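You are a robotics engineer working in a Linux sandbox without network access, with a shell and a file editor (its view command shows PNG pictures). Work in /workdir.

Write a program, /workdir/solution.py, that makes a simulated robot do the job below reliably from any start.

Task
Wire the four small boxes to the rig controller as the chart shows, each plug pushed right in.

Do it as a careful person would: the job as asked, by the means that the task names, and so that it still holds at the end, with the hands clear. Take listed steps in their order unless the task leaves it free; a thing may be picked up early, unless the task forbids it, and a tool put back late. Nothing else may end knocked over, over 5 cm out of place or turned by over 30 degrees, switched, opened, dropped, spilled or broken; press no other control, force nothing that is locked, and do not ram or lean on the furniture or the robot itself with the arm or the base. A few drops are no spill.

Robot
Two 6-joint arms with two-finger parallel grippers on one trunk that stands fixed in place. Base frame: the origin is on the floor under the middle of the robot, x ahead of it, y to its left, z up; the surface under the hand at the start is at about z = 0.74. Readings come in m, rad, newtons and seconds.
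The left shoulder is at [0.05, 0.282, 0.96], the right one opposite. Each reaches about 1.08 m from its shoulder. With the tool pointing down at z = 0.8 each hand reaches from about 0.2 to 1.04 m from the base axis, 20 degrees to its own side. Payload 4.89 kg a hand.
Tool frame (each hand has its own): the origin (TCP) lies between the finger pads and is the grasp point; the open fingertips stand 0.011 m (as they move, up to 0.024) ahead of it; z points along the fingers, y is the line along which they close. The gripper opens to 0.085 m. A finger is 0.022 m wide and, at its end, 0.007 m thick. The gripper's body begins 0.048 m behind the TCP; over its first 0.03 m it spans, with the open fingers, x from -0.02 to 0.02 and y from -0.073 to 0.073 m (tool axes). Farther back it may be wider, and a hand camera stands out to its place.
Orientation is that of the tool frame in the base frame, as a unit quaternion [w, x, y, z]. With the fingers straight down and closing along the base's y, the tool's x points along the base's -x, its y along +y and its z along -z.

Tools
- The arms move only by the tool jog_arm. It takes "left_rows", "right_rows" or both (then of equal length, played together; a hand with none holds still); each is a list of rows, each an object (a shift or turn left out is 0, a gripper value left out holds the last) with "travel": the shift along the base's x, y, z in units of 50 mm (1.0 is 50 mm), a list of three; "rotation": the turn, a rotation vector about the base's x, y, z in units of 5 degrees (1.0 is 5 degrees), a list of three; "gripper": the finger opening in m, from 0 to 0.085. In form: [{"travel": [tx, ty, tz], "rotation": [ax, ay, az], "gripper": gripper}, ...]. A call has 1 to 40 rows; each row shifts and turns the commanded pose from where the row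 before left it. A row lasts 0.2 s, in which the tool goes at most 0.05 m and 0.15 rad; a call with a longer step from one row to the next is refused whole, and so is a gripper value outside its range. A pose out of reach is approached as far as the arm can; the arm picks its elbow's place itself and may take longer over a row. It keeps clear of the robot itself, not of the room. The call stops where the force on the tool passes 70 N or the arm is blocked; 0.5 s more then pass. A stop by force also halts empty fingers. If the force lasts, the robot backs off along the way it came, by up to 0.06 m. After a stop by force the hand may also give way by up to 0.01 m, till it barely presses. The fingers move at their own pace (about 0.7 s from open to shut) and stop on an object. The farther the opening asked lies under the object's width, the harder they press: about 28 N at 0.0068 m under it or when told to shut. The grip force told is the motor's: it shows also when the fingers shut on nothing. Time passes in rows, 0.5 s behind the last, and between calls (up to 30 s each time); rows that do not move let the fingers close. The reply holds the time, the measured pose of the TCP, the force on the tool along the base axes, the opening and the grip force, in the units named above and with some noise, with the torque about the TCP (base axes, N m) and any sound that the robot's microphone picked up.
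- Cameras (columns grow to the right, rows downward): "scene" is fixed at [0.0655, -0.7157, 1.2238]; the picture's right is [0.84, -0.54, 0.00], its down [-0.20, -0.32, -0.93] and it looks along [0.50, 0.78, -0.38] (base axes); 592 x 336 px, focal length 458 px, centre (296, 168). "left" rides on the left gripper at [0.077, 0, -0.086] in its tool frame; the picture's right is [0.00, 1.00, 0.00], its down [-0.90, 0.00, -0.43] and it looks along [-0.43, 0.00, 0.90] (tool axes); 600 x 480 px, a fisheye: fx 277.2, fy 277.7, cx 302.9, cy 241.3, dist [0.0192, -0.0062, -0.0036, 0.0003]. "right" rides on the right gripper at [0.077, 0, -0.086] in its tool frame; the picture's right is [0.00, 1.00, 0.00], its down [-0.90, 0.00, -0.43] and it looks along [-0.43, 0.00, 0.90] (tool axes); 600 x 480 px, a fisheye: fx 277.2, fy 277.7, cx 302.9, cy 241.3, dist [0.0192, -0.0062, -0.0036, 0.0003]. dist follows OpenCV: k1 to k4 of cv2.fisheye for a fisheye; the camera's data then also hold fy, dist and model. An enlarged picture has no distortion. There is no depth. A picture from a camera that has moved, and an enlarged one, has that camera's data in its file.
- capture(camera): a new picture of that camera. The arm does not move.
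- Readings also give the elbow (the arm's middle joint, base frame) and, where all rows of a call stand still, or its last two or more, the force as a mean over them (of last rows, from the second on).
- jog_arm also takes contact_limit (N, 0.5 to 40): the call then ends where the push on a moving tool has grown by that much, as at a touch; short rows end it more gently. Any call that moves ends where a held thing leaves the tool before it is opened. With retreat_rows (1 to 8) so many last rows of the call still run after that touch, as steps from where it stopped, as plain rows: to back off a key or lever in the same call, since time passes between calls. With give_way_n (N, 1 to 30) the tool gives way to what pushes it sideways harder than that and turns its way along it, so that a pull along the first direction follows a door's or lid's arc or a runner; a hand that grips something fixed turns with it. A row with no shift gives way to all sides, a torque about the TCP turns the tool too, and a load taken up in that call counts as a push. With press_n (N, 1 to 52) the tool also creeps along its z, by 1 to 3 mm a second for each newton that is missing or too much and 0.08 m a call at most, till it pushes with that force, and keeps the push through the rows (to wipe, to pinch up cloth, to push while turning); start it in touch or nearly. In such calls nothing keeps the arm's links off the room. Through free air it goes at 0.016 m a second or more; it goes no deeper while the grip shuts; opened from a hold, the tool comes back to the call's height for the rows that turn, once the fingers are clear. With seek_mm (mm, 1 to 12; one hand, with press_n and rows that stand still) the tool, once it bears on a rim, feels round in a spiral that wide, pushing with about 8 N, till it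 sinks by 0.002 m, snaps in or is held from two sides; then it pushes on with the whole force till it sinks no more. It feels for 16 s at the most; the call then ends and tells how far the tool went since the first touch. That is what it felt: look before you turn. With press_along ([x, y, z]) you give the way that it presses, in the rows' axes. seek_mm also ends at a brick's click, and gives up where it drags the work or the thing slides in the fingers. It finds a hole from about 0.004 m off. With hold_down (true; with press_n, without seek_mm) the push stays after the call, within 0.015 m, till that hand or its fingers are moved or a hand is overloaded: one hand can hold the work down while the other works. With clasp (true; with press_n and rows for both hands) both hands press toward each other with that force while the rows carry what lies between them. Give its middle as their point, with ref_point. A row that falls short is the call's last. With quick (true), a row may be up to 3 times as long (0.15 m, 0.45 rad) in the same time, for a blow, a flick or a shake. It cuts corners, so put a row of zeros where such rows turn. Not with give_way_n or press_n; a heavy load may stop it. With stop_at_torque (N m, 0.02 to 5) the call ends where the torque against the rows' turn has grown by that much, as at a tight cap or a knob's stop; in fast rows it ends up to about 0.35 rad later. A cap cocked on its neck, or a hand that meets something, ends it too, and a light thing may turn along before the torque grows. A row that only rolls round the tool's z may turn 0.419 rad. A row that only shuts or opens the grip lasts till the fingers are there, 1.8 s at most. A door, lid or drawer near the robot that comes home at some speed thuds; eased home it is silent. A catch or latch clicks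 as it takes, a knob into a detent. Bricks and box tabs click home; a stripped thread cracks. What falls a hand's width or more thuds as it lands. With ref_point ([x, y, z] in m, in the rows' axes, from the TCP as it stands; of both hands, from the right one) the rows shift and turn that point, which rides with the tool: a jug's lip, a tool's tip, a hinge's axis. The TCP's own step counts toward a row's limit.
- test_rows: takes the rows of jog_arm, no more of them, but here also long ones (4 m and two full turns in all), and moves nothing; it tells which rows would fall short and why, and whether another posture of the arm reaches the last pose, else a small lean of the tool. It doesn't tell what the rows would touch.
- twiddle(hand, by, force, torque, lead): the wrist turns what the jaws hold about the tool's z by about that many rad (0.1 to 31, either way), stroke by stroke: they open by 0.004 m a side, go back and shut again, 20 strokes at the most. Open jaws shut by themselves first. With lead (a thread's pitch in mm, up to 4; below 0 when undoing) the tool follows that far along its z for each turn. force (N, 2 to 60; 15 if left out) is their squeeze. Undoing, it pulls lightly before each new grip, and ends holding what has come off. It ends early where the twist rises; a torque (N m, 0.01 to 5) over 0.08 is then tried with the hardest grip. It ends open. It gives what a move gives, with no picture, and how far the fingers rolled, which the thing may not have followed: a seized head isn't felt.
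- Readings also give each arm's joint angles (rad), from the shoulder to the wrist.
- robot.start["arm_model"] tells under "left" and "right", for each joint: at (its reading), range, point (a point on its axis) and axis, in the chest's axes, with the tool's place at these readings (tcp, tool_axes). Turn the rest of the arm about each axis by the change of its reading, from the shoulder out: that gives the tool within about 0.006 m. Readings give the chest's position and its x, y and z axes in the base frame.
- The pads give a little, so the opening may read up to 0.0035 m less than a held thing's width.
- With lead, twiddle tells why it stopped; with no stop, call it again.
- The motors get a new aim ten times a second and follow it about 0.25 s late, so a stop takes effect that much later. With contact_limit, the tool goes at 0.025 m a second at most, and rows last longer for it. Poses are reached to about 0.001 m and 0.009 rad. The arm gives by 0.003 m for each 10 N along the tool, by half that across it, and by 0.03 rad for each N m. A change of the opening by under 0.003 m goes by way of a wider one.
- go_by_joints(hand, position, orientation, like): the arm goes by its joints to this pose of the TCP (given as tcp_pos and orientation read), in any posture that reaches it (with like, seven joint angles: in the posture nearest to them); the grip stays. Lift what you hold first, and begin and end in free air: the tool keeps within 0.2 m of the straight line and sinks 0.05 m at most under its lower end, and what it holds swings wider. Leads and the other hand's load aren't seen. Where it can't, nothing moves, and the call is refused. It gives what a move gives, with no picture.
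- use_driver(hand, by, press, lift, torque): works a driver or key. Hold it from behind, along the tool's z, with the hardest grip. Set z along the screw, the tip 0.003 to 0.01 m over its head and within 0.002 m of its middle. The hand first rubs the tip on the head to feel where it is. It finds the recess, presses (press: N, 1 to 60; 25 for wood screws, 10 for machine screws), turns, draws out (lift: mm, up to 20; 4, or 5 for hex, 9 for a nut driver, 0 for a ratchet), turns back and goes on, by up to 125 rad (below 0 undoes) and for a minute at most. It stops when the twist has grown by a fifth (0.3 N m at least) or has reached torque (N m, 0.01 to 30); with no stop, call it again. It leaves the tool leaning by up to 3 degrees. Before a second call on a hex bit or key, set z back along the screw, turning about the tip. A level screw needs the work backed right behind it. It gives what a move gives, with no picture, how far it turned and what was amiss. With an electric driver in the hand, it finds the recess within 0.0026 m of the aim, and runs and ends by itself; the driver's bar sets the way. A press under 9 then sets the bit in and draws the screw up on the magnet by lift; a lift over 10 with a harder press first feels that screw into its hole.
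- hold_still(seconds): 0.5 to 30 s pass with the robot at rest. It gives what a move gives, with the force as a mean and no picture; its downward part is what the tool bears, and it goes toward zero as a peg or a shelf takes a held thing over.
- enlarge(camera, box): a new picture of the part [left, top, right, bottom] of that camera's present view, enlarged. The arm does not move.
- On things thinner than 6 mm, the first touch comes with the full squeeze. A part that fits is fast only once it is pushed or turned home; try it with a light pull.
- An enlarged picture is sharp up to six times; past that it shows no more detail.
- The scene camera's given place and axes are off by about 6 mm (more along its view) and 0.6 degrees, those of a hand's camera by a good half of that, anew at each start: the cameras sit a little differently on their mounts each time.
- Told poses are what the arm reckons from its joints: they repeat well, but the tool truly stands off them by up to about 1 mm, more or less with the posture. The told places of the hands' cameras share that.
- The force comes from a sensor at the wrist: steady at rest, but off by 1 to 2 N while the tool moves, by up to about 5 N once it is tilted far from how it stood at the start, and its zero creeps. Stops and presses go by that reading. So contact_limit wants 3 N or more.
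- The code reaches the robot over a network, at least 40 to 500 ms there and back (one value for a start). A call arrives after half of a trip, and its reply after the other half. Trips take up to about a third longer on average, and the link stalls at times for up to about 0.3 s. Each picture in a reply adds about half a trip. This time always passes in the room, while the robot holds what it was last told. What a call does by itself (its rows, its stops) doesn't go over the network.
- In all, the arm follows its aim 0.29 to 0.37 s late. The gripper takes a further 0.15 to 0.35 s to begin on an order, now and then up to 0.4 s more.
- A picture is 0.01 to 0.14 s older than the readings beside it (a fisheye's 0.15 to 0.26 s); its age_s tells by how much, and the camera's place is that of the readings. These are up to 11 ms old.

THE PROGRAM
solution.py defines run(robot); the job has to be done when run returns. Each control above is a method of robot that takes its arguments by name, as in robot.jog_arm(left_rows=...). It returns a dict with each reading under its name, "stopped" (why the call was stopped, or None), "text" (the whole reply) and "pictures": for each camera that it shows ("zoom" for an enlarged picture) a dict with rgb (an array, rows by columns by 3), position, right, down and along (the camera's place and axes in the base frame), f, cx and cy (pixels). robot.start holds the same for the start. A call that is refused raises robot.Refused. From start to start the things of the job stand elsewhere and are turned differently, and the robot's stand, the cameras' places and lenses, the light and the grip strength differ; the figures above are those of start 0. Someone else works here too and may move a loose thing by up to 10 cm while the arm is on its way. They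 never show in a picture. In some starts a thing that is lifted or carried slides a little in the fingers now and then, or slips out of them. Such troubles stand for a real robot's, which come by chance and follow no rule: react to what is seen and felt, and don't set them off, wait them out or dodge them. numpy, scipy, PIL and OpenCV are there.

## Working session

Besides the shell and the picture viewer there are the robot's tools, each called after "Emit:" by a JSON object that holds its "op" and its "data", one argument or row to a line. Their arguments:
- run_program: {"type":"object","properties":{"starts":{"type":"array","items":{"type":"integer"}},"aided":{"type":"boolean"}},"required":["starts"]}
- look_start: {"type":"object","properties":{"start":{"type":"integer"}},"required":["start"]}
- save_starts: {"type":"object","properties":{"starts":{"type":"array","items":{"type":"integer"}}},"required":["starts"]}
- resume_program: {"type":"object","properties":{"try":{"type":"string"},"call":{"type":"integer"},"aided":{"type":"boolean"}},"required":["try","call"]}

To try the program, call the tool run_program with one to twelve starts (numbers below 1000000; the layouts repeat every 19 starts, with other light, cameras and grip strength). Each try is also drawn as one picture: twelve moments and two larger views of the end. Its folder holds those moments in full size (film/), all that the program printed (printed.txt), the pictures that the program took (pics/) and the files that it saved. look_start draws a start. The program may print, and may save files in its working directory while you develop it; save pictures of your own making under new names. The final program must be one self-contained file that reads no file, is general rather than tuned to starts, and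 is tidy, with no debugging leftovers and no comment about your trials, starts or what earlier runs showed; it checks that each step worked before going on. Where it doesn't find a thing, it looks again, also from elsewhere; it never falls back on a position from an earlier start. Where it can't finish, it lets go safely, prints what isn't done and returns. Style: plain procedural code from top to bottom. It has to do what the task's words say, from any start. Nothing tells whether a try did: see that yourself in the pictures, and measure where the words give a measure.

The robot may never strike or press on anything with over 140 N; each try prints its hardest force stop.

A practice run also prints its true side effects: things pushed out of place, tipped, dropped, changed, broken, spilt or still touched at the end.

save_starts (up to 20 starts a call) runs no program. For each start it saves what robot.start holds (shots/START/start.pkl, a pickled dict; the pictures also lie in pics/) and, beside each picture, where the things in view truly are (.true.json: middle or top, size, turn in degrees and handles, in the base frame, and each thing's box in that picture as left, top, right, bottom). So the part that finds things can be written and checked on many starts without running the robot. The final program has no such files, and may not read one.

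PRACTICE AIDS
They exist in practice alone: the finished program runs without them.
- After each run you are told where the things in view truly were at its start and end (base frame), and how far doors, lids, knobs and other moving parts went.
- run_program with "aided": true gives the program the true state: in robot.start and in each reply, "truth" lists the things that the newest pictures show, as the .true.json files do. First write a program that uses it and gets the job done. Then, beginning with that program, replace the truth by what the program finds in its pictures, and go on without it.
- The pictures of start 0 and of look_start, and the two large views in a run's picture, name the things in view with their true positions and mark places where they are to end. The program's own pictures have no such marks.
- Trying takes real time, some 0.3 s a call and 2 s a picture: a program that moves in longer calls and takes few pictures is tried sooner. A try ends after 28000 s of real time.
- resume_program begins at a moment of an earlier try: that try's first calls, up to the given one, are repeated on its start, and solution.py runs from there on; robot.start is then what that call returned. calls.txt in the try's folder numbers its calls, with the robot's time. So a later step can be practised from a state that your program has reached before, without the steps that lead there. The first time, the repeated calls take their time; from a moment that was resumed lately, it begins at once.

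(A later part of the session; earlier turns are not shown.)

Emit:
{"op": "run_program", "data": {
  "starts": [3001,3002,3003,3004,3005,3006,3007,3008,3009,3010,3011,3012]
}}

```text
start 3001: the program ran to its end; ended at 572 s after 302 calls; force stops 0; side effects: none; picture: runs/028_start3001/film.png
truly, at the start (base frame, m): blue lead middle [0.416, 0.256, 0.743]; blue plug middle [0.525, 0.295, 0.747], turned -92.0 degrees; blue plug middle [0.522, 0.211, 0.747], turned -92.0 degrees; white lead middle [0.36, 0.105, 0.743]; white plug middle [0.459, 0.144, 0.746], turned -92.0 degrees; white plug middle [0.456, 0.06, 0.746], turned -92.0 degrees; green lead middle [0.442, 0.04, 0.745]; green plug middle [0.501, 0.011, 0.747], turned -120.0 degrees; green plug middle [0.542, 0.084, 0.747], turned -120.0 degrees; orange lead middle [0.382, -0.215, 0.743]; orange plug middle [0.467, -0.279, 0.746], turned -104.0 degrees; orange plug middle [0.487, -0.198, 0.746], turned -104.0 degrees; diffuser ring middle [0.498, -0.4, 0.746], turned -90.0 degrees; green light board middle [0.392, -0.402, 0.76], turned -90.0 degrees; sensor barrel middle [0.498, -0.48, 0.761], turned -90.0 degrees; blue light board middle [0.392, -0.45, 0.76], turned -90.0 degrees
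truly, at the end (base frame, m): blue lead middle [0.471, 0.172, 0.764]; blue plug middle [0.567, 0.27, 0.78], turned -90.0 degrees; blue plug middle [0.567, 0.075, 0.78], turned -90.0 degrees; white lead middle [0.466, 0.115, 0.76]; white plug middle [0.556, 0.193, 0.779], turned -90.0 degrees; white plug middle [0.556, 0.035, 0.78], turned -91.0 degrees; green lead middle [0.483, -0.11, 0.77]; green plug middle [0.558, -0.163, 0.78], turned -90.0 degrees; green plug middle [0.559, -0.005, 0.78], turned -90.0 degrees; orange lead middle [0.466, -0.163, 0.76]; orange plug middle [0.557, -0.24, 0.78], turned -90.0 degrees; orange plug middle [0.557, -0.085, 0.78], turned -90.0 degrees; blue light board middle [0.392, -0.45, 0.76], turned -90.0 degrees; red light board middle [0.392, -0.498, 0.76], turned -90.0 degrees; green light board middle [0.392, -0.402, 0.76], turned -90.0 degrees; sensor barrel middle [0.498, -0.48, 0.761], turned -90.0 degrees
Done: all eight plugs are right in.

start 3002: the program ran to its end; ended at 721 s after 320 calls; force stops 0; side effects: none; picture: runs/028_start3002/film.png
truly, at the start (base frame, m): blue lead middle [0.334, 0.149, 0.743]; blue plug middle [0.393, 0.248, 0.747], turned -52.0 degrees; blue plug middle [0.445, 0.182, 0.747], turned -52.0 degrees; white lead middle [0.305, 0.072, 0.744]; white plug middle [0.404, 0.114, 0.746], turned -89.0 degrees; white plug middle [0.403, 0.03, 0.746], turned -92.0 degrees; green lead middle [0.388, -0.026, 0.743]; green plug middle [0.484, -0.061, 0.747], turned -94.0 degrees; green plug middle [0.49, 0.023, 0.747], turned -94.0 degrees; orange lead middle [0.369, -0.135, 0.743]; orange plug middle [0.427, -0.224, 0.746], turned -123.0 degrees; orange plug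 middle [0.473, -0.154, 0.746], turned -123.0 degrees; wiring chart middle [0.782, 0.079, 0.873], turned -96.0 degrees; diffuser ring middle [0.448, -0.4, 0.746], turned -90.0 degrees; green light board middle [0.342, -0.402, 0.76], turned -90.0 degrees
truly, at the end (base frame, m): blue lead middle [0.42, 0.172, 0.765]; blue plug middle [0.517, 0.27, 0.78], turned -90.0 degrees; blue plug middle [0.517, 0.075, 0.78], turned -90.0 degrees; white lead middle [0.416, 0.114, 0.762]; white plug middle [0.506, 0.193, 0.78], turned -90.0 degrees; white plug middle [0.506, 0.035, 0.78], turned -90.0 degrees; green lead middle [0.416, -0.094, 0.765]; green plug middle [0.509, -0.163, 0.78], turned -90.0 degrees; green plug middle [0.509, -0.005, 0.78], turned -90.0 degrees; orange lead middle [0.415, -0.163, 0.762]; orange plug middle [0.507, -0.24, 0.78], turned -90.0 degrees; orange plug middle [0.507, -0.085, 0.78], turned -90.0 degrees; sensor barrel middle [0.448, -0.48, 0.761], turned -90.0 degrees; blue light board middle [0.342, -0.45, 0.76], turned -90.0 degrees; red light board middle [0.342, -0.498, 0.76], turned -90.0 degrees; green light board middle [0.342, -0.402, 0.76], turned -90.0 degrees
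Done: all eight plugs are right in.

start 3003: the program ran to its end; ended at 642 s after 336 calls; force stops 0; side effects: none; picture: runs/028_start3003/film.png
truly, at the start (base frame, m): blue lead middle [0.339, 0.259, 0.743]; blue plug middle [0.454, 0.245, 0.747], turned -118.0 degrees; blue plug middle [0.415, 0.171, 0.747], turned -118.0 degrees; white lead middle [0.387, 0.142, 0.743]; white plug middle [0.491, 0.121, 0.746], turned -125.0 degrees; white plug middle [0.444, 0.052, 0.746], turned -125.0 degrees; green lead middle [0.422, -0.091, 0.744]; green plug middle [0.528, -0.084, 0.747], turned -62.0 degrees; green plug middle [0.492, -0.007, 0.747], turned -63.0 degrees; orange lead middle [0.37, -0.179, 0.743]; orange plug middle [0.461, -0.233, 0.746], turned -97.0 degrees; orange plug middle [0.472, -0.148, 0.747], turned -99.0 degrees; wiring chart middle [0.835, -0.031, 0.873], turned -82.0 degrees; diffuser ring middle [0.498, -0.4, 0.746], turned -90.0 degrees; green light board middle [0.392, -0.402, 0.76], turned -90.0 degrees
truly, at the end (base frame, m): blue lead middle [0.47, 0.173, 0.765]; blue plug middle [0.567, 0.27, 0.78], turned -90.0 degrees; blue plug middle [0.567, 0.075, 0.78], turned -90.0 degrees; white lead middle [0.466, 0.115, 0.763]; white plug middle [0.556, 0.193, 0.78], turned -90.0 degrees; white plug middle [0.556, 0.035, 0.781], turned -91.0 degrees; green lead middle [0.465, -0.084, 0.765]; green plug middle [0.558, -0.163, 0.78], turned -90.0 degrees; green plug middle [0.558, -0.005, 0.78], turned -89.0 degrees; orange lead middle [0.465, -0.163, 0.764]; orange plug middle [0.557, -0.24, 0.781], turned -90.0 degrees; orange plug middle [0.557, -0.085, 0.78], turned -90.0 degrees; blue light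 board middle [0.392, -0.45, 0.76], turned -90.0 degrees; red light board middle [0.392, -0.498, 0.76], turned -90.0 degrees; green light board middle [0.392, -0.402, 0.76], turned -90.0 degrees; sensor barrel middle [0.498, -0.48, 0.761], turned -90.0 degrees
Done: all eight plugs are right in.

start 3004: the program ran to its end; ended at 553 s after 302 calls; force stops 0; side effects: none; picture: runs/028_start3004/film.png
truly, at the start (base frame, m): blue lead middle [0.438, 0.268, 0.743]; blue plug middle [0.526, 0.344, 0.747], turned -70.0 degrees; blue plug middle [0.554, 0.265, 0.747], turned -70.0 degrees; white lead middle [0.423, 0.141, 0.743]; white plug middle [0.515, 0.194, 0.746], turned -84.0 degrees; white plug middle [0.524, 0.11, 0.746], turned -84.0 degrees; green lead middle [0.491, -0.04, 0.743]; green plug middle [0.597, -0.02, 0.747], turned -57.0 degrees; green plug middle [0.551, 0.05, 0.747], turned -57.0 degrees; orange lead middle [0.473, -0.223, 0.743]; orange plug middle [0.579, -0.239, 0.746], turned -75.0 degrees; orange plug middle [0.557, -0.158, 0.746], turned -75.0 degrees; green light board middle [0.442, -0.352, 0.76], turned -90.0 degrees; diffuser ring middle [0.548, -0.35, 0.746], turned -90.0 degrees; blue light board middle [0.442, -0.4, 0.76], turned -90.0 degrees; sensor barrel middle [0.548, -0.43, 0.761], turned -90.0 degrees
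truly, at the end (base frame, m): blue lead middle [0.52, 0.222, 0.765]; blue plug middle [0.617, 0.32, 0.78], turned -90.0 degrees; blue plug middle [0.617, 0.125, 0.78], turned -90.0 degrees; white lead middle [0.516, 0.164, 0.761]; white plug middle [0.606, 0.243, 0.78], turned -90.0 degrees; white plug middle [0.606, 0.085, 0.78], turned -90.0 degrees; green lead middle [0.516, -0.034, 0.763]; green plug middle [0.609, -0.113, 0.78], turned -90.0 degrees; green plug middle [0.609, 0.045, 0.78], turned -90.0 degrees; orange lead middle [0.515, -0.113, 0.765]; orange plug middle [0.607, -0.19, 0.78], turned -90.0 degrees; orange plug middle [0.607, -0.035, 0.78], turned -90.0 degrees; red light board middle [0.442, -0.448, 0.76], turned -90.0 degrees; blue light board middle [0.442, -0.4, 0.76], turned -90.0 degrees; green light board middle [0.442, -0.352, 0.76], turned -90.0 degrees; camera module middle [0.433, -0.525, 0.751], turned -85.0 degrees
Done: all eight plugs are right in.

start 3005: the program ran to its end; ended at 572 s after 351 calls; force stops 0; side effects: none; picture: runs/028_start3005/film.png
truly, at the start (base frame, m): blue lead middle [0.364, 0.264, 0.743]; blue plug middle [0.471, 0.309, 0.747], turned -88.0 degrees; blue plug middle [0.474, 0.225, 0.747], turned -88.0 degrees; white lead middle [0.379, 0.106, 0.743]; white plug middle [0.47, 0.16, 0.746], turned -83.0 degrees; white plug middle [0.481, 0.077, 0.746], turned -83.0 degrees; green lead middle [0.395, -0.02, 0.743]; green plug middle [0.495, -0.061, 0.747], turned -90.0 degrees; green plug middle [0.494, 0.023, 0.747], turned -90.0 degrees; orange lead middle [0.343, -0.214, 0.743]; orange plug middle [0.449, -0.224, 0.746], turned -72.0 degrees; orange plug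 middle [0.423, -0.144, 0.746], turned -72.0 degrees; wiring chart middle [0.761, 0.068, 0.873], turned -86.0 degrees; sensor leaflet middle [0.667, -0.6, 0.873], turned -90.0 degrees; diffuser ring middle [0.448, -0.4, 0.746], turned -90.0 degrees; sensor barrel middle [0.448, -0.48, 0.761], turned -90.0 degrees
truly, at the end (base frame, m): blue lead middle [0.42, 0.173, 0.764]; blue plug middle [0.517, 0.27, 0.78], turned -90.0 degrees; blue plug middle [0.517, 0.075, 0.78], turned -90.0 degrees; white lead middle [0.416, 0.115, 0.759]; white plug middle [0.506, 0.193, 0.78], turned -90.0 degrees; white plug middle [0.506, 0.035, 0.779], turned -90.0 degrees; green lead middle [0.416, -0.084, 0.762]; green plug middle [0.509, -0.163, 0.78], turned -90.0 degrees; green plug middle [0.509, -0.005, 0.78], turned -90.0 degrees; orange lead middle [0.415, -0.162, 0.764]; orange plug middle [0.507, -0.24, 0.78], turned -90.0 degrees; orange plug middle [0.507, -0.085, 0.78], turned -90.0 degrees; sensor barrel middle [0.448, -0.48, 0.761], turned -90.0 degrees; blue light board middle [0.343, -0.45, 0.76], turned -90.0 degrees; red light board middle [0.343, -0.498, 0.76], turned -90.0 degrees; green light board middle [0.343, -0.402, 0.76], turned -90.0 degrees
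Done: all eight plugs are right in.

start 3006: the program ran to its end; ended at 571 s after 319 calls; force stops 0; side effects: none; picture: runs/028_start3006/film.png
truly, at the start (base frame, m): blue lead middle [0.271, 0.312, 0.743]; blue plug middle [0.386, 0.302, 0.747], turned -116.0 degrees; blue plug middle [0.349, 0.227, 0.747], turned -116.0 degrees; white lead middle [0.347, 0.072, 0.743]; white plug middle [0.412, 0.156, 0.746], turned -61.0 degrees; white plug middle [0.452, 0.082, 0.746], turned -61.0 degrees; green lead middle [0.377, -0.038, 0.743]; green plug middle [0.483, -0.058, 0.747], turned -78.0 degrees; green plug middle [0.465, 0.024, 0.747], turned -78.0 degrees; orange lead middle [0.378, -0.191, 0.743]; orange plug middle [0.479, -0.225, 0.746], turned -85.0 degrees; orange plug middle [0.472, -0.141, 0.746], turned -85.0 degrees; wiring chart middle [0.777, 0.025, 0.873], turned -99.0 degrees; diffuser ring middle [0.448, -0.35, 0.746], turned -90.0 degrees; sensor barrel middle [0.448, -0.43, 0.761], turned -90.0 degrees; green light board middle [0.342, -0.352, 0.76], turned -90.0 degrees
truly, at the end (base frame, m): blue lead middle [0.42, 0.223, 0.764]; blue plug middle [0.517, 0.32, 0.78], turned -90.0 degrees; blue plug middle [0.517, 0.125, 0.78], turned -90.0 degrees; white lead middle [0.416, 0.164, 0.761]; white plug middle [0.506, 0.243, 0.78], turned -90.0 degrees; white plug middle [0.506, 0.085, 0.78], turned -90.0 degrees; green lead middle [0.416, -0.033, 0.762]; green plug middle [0.509, -0.113, 0.78], turned -90.0 degrees; green plug middle [0.509, 0.045, 0.78], turned -90.0 degrees; orange lead middle [0.415, -0.113, 0.764]; orange plug middle [0.507, -0.19, 0.78], turned -90.0 degrees; orange plug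 middle [0.507, -0.035, 0.78], turned -90.0 degrees; sensor barrel middle [0.448, -0.43, 0.761], turned -90.0 degrees; blue light board middle [0.342, -0.4, 0.76], turned -90.0 degrees; green light board middle [0.342, -0.352, 0.76], turned -90.0 degrees; diffuser ring middle [0.448, -0.35, 0.746], turned -90.0 degrees
Done: all eight plugs are right in.

start 3007: the program ran to its end; ended at 668 s after 365 calls; force stops 0; side effects: none; picture: runs/028_start3007/film.png
truly, at the start (base frame, m): blue lead middle [0.287, 0.239, 0.743]; blue plug middle [0.353, 0.335, 0.747], turned -56.0 degrees; blue plug middle [0.4, 0.265, 0.747], turned -56.0 degrees; white lead middle [0.31, 0.032, 0.743]; white plug middle [0.404, 0.081, 0.746], turned -86.0 degrees; white plug middle [0.41, -0.003, 0.746], turned -86.0 degrees; green lead middle [0.282, -0.006, 0.744]; green plug middle [0.383, -0.048, 0.747], turned -88.0 degrees; green plug middle [0.379, 0.037, 0.747], turned -90.0 degrees; orange lead middle [0.261, -0.155, 0.743]; orange plug middle [0.366, -0.178, 0.746], turned -79.0 degrees; orange plug middle [0.35, -0.096, 0.746], turned -79.0 degrees; wiring chart middle [0.723, 0.074, 0.873], turned -85.0 degrees; diffuser ring middle [0.398, -0.35, 0.746], turned -90.0 degrees
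truly, at the end (base frame, m): blue lead middle [0.371, 0.222, 0.763]; blue plug middle [0.467, 0.32, 0.78], turned -90.0 degrees; blue plug middle [0.467, 0.125, 0.78], turned -90.0 degrees; white lead middle [0.365, 0.164, 0.767]; white plug middle [0.456, 0.243, 0.78], turned -89.0 degrees; white plug middle [0.456, 0.085, 0.781], turned -90.0 degrees; green lead middle [0.365, -0.033, 0.764]; green plug middle [0.458, -0.113, 0.78], turned -90.0 degrees; green plug middle [0.458, 0.045, 0.781], turned -90.0 degrees; orange lead middle [0.364, -0.113, 0.767]; orange plug middle [0.457, -0.19, 0.781], turned -90.0 degrees; orange plug middle [0.456, -0.035, 0.781], turned -90.0 degrees; sensor barrel middle [0.398, -0.43, 0.761], turned -90.0 degrees; red light board middle [0.292, -0.448, 0.76], turned -90.0 degrees; sensor leaflet middle [0.617, -0.55, 0.873], turned -90.0 degrees; diffuser ring middle [0.398, -0.35, 0.746], turned -90.0 degrees
Done: all eight plugs are right in.

start 3008: the program ran to its end; ended at 596 s after 302 calls; force stops 0; side effects: none; picture: runs/028_start3008/film.png
truly, at the start (base frame, m): blue lead middle [0.299, 0.297, 0.743]; blue plug middle [0.396, 0.36, 0.747], turned -78.0 degrees; blue plug middle [0.414, 0.278, 0.747], turned -78.0 degrees; white lead middle [0.325, 0.18, 0.743]; white plug middle [0.43, 0.163, 0.746], turned -123.0 degrees; white plug middle [0.385, 0.092, 0.746], turned -123.0 degrees; green lead middle [0.262, -0.046, 0.743]; green plug middle [0.367, -0.066, 0.747], turned -78.0 degrees; green plug middle [0.35, 0.016, 0.747], turned -78.0 degrees; orange lead middle [0.299, -0.182, 0.743]; orange plug middle [0.4, -0.216, 0.746], turned -85.0 degrees; orange plug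 middle [0.393, -0.132, 0.746], turned -85.0 degrees; wiring chart middle [0.767, 0.108, 0.873], turned -93.0 degrees; door lever middle [0.922, 0.611, 1.021], turned to -0.0 degrees (shut 0.0, open 40.0)
truly, at the end (base frame, m): blue lead middle [0.37, 0.222, 0.766]; blue plug middle [0.467, 0.32, 0.78], turned -90.0 degrees; blue plug middle [0.467, 0.125, 0.78], turned -90.0 degrees; white lead middle [0.365, 0.165, 0.764]; white plug middle [0.456, 0.243, 0.781], turned -89.0 degrees; white plug middle [0.456, 0.085, 0.781], turned -91.0 degrees; green lead middle [0.365, -0.034, 0.765]; green plug middle [0.458, -0.113, 0.78], turned -90.0 degrees; green plug middle [0.458, 0.045, 0.781], turned -90.0 degrees; orange lead middle [0.364, -0.113, 0.768]; orange plug middle [0.456, -0.19, 0.781], turned -90.0 degrees; orange plug middle [0.456, -0.035, 0.781], turned -90.0 degrees; sensor barrel middle [0.398, -0.43, 0.761], turned -90.0 degrees; red light board middle [0.292, -0.448, 0.76], turned -90.0 degrees; sensor leaflet middle [0.617, -0.55, 0.873], turned -90.0 degrees; diffuser ring middle [0.398, -0.35, 0.746], turned -90.0 degrees
truly, parts that move: door lever turns from 0 (shut) to 40 (open) degrees: -0 at the start, -0 to -0 on the way, -0 at the end
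Done: all eight plugs are right in.

start 3009: the program ran to its end; ended at 581 s after 302 calls; force stops 0; side effects: none; picture: runs/028_start3009/film.png
truly, at the start (base frame, m): blue lead middle [0.333, 0.219, 0.743]; blue plug middle [0.448, 0.231, 0.747], turned -105.0 degrees; blue plug middle [0.426, 0.15, 0.747], turned -105.0 degrees; white lead middle [0.394, 0.071, 0.743]; white plug middle [0.5, 0.076, 0.746], turned -110.0 degrees; white plug middle [0.471, -0.002, 0.746], turned -110.0 degrees; green lead middle [0.423, -0.061, 0.743]; green plug middle [0.496, -0.14, 0.747], turned -114.0 degrees; green plug middle [0.53, -0.064, 0.747], turned -114.0 degrees; orange lead middle [0.366, -0.232, 0.743]; orange plug middle [0.448, -0.3, 0.746], turned -106.0 degrees; orange plug middle [0.471, -0.22, 0.746], turned -106.0 degrees; wiring chart middle [0.832, -0.148, 0.873], turned -91.0 degrees; diffuser ring middle [0.498, -0.45, 0.746], turned -90.0 degrees; sensor barrel middle [0.498, -0.53, 0.761], turned -90.0 degrees; sensor leaflet middle [0.717, -0.65, 0.873], turned -90.0 degrees
truly, at the end (base frame, m): blue lead middle [0.47, 0.122, 0.766]; blue plug middle [0.567, 0.22, 0.78], turned -90.0 degrees; blue plug middle [0.567, 0.025, 0.78], turned -90.0 degrees; white lead middle [0.466, 0.064, 0.764]; white plug middle [0.556, 0.143, 0.781], turned -89.0 degrees; white plug middle [0.556, -0.015, 0.78], turned -90.0 degrees; green lead middle [0.466, -0.133, 0.763]; green plug middle [0.559, -0.213, 0.78], turned -90.0 degrees; green plug middle [0.558, -0.055, 0.78], turned -90.0 degrees; orange lead middle [0.464, -0.212, 0.767]; orange plug middle [0.557, -0.29, 0.781], turned -90.0 degrees; orange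 plug middle [0.556, -0.135, 0.781], turned -90.0 degrees; green light board middle [0.393, -0.452, 0.76], turned -90.0 degrees; blue light board middle [0.393, -0.5, 0.76], turned -90.0 degrees; red light board middle [0.393, -0.548, 0.76], turned -90.0 degrees; sensor barrel middle [0.498, -0.53, 0.761], turned -90.0 degrees
Done: all eight plugs are right in.

start 3010: the program ran to its end; ended at 483 s after 286 calls; force stops 0; side effects: none; picture: runs/028_start3010/film.png
truly, at the start (base frame, m): blue lead middle [0.417, 0.218, 0.743]; blue plug middle [0.527, 0.252, 0.747], turned -94.0 degrees; blue plug middle [0.521, 0.168, 0.747], turned -94.0 degrees; white lead middle [0.426, 0.073, 0.743]; white plug middle [0.525, 0.112, 0.746], turned -92.0 degrees; white plug middle [0.522, 0.028, 0.746], turned -92.0 degrees; green lead middle [0.373, -0.116, 0.743]; green plug middle [0.458, -0.182, 0.747], turned -105.0 degrees; green plug middle [0.48, -0.101, 0.747], turned -105.0 degrees; orange lead middle [0.413, -0.348, 0.743]; orange plug middle [0.516, -0.321, 0.746], turned -52.0 degrees; orange plug middle [0.464, -0.255, 0.746], turned -52.0 degrees; diffuser ring middle [0.498, -0.45, 0.746], turned -90.0 degrees; green light board middle [0.392, -0.452, 0.76], turned -90.0 degrees; sensor barrel middle [0.498, -0.53, 0.761], turned -90.0 degrees; wiring chart middle [0.842, -0.045, 0.873], turned -80.0 degrees
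truly, at the end (base frame, m): blue lead middle [0.47, 0.122, 0.766]; blue plug middle [0.567, 0.22, 0.78], turned -90.0 degrees; blue plug middle [0.567, 0.025, 0.78], turned -90.0 degrees; white lead middle [0.466, 0.065, 0.764]; white plug middle [0.556, 0.143, 0.781], turned -90.0 degrees; white plug middle [0.556, -0.015, 0.78], turned -90.0 degrees; green lead middle [0.466, -0.134, 0.764]; green plug middle [0.559, -0.213, 0.78], turned -90.0 degrees; green plug middle [0.558, -0.055, 0.78], turned -90.0 degrees; orange lead middle [0.464, -0.212, 0.767]; orange plug middle [0.556, -0.29, 0.781], turned -90.0 degrees; orange plug middle [0.556, -0.135, 0.781], turned -90.0 degrees; green light board middle [0.392, -0.452, 0.76], turned -90.0 degrees; blue light board middle [0.392, -0.5, 0.76], turned -90.0 degrees; red light board middle [0.392, -0.548, 0.76], turned -90.0 degrees; sensor barrel middle [0.498, -0.53, 0.761], turned -90.0 degrees
Done: all eight plugs are right in.

start 3011: the program ran to its end; ended at 494 s after 287 calls; force stops 0; side effects: none; picture: runs/028_start3011/film.png
truly, at the start (base frame, m): blue lead middle [0.423, 0.249, 0.744]; blue plug middle [0.489, 0.345, 0.747], turned -55.0 degrees; blue plug middle [0.535, 0.273, 0.747], turned -56.0 degrees; white lead middle [0.475, 0.2, 0.743]; white plug middle [0.58, 0.214, 0.746], turned -106.0 degrees; white plug middle [0.557, 0.134, 0.746], turned -106.0 degrees; green lead middle [0.411, 0.067, 0.743]; green plug middle [0.478, -0.017, 0.747], turned -118.0 degrees; green plug middle [0.518, 0.057, 0.747], turned -118.0 degrees; orange lead middle [0.43, -0.097, 0.743]; orange plug middle [0.498, -0.179, 0.746], turned -117.0 degrees; orange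 plug middle [0.536, -0.104, 0.746], turned -117.0 degrees; diffuser ring middle [0.548, -0.35, 0.746], turned -90.0 degrees; green light board middle [0.442, -0.352, 0.76], turned -90.0 degrees; wiring chart middle [0.865, 0.169, 0.873], turned -92.0 degrees; blue light board middle [0.442, -0.4, 0.76], turned -90.0 degrees
truly, at the end (base frame, m): blue lead middle [0.52, 0.223, 0.765]; blue plug middle [0.617, 0.32, 0.78], turned -90.0 degrees; blue plug middle [0.617, 0.125, 0.78], turned -90.0 degrees; white lead middle [0.516, 0.164, 0.762]; white plug middle [0.606, 0.243, 0.78], turned -90.0 degrees; white plug middle [0.606, 0.085, 0.78], turned -90.0 degrees; green lead middle [0.515, -0.034, 0.765]; green plug middle [0.609, -0.113, 0.78], turned -90.0 degrees; green plug middle [0.609, 0.045, 0.78], turned -90.0 degrees; orange lead middle [0.515, -0.112, 0.763]; orange plug middle [0.607, -0.19, 0.78], turned -90.0 degrees; orange plug middle [0.607, -0.035, 0.78], turned -90.0 degrees; red light board middle [0.442, -0.448, 0.76], turned -90.0 degrees; blue light board middle [0.442, -0.4, 0.76], turned -90.0 degrees; green light board middle [0.442, -0.352, 0.76], turned -90.0 degrees; camera module middle [0.433, -0.525, 0.751], turned -85.0 degrees
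Done: all eight plugs are right in.

start 3012: the program ran to its end; ended at 531 s after 302 calls; force stops 0; side effects: none; picture: runs/028_start3012/film.png
truly, at the start (base frame, m): blue lead middle [0.379, 0.3, 0.743]; blue plug middle [0.476, 0.362, 0.747], turned -77.0 degrees; blue plug middle [0.494, 0.28, 0.747], turned -81.0 degrees; white lead middle [0.399, 0.197, 0.743]; white plug middle [0.505, 0.185, 0.746], turned -120.0 degrees; white plug middle [0.462, 0.112, 0.746], turned -120.0 degrees; green lead middle [0.39, -0.02, 0.743]; green plug middle [0.497, -0.037, 0.747], turned -76.0 degrees; green plug middle [0.477, 0.044, 0.747], turned -76.0 degrees; orange lead middle [0.438, -0.215, 0.743]; orange plug middle [0.544, -0.21, 0.746], turned -64.0 degrees; orange plug middle [0.508, -0.134, 0.746], turned -64.0 degrees; wiring chart middle [0.847, 0.094, 0.873], turned -100.0 degrees; diffuser ring middle [0.498, -0.35, 0.746], turned -90.0 degrees; green light board middle [0.393, -0.352, 0.76], turned -90.0 degrees; door lever middle [1.022, 0.612, 1.021], turned to -0.0 degrees (shut 0.0, open 40.0)
truly, at the end (base frame, m): blue lead middle [0.47, 0.222, 0.764]; blue plug middle [0.567, 0.32, 0.78], turned -90.0 degrees; blue plug middle [0.567, 0.125, 0.78], turned -90.0 degrees; white lead middle [0.466, 0.165, 0.761]; white plug middle [0.556, 0.243, 0.78], turned -90.0 degrees; white plug middle [0.556, 0.085, 0.78], turned -90.0 degrees; green lead middle [0.466, -0.034, 0.761]; green plug middle [0.559, -0.113, 0.78], turned -90.0 degrees; green plug middle [0.559, 0.045, 0.78], turned -90.0 degrees; orange lead middle [0.465, -0.112, 0.763]; orange plug middle [0.557, -0.19, 0.78], turned -90.0 degrees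; orange plug middle [0.557, -0.035, 0.78], turned -90.0 degrees; red light board middle [0.393, -0.448, 0.76], turned -90.0 degrees; blue light board middle [0.393, -0.4, 0.76], turned -90.0 degrees; sensor barrel middle [0.498, -0.43, 0.761], turned -90.0 degrees; green light board middle [0.393, -0.352, 0.76], turned -90.0 degrees
truly, parts that move: door lever turns from 0 (shut) to 40 (open) degrees: -0 at the start, -0 to -0 on the way, -0 at the end
Done: all eight plugs are right in.
```

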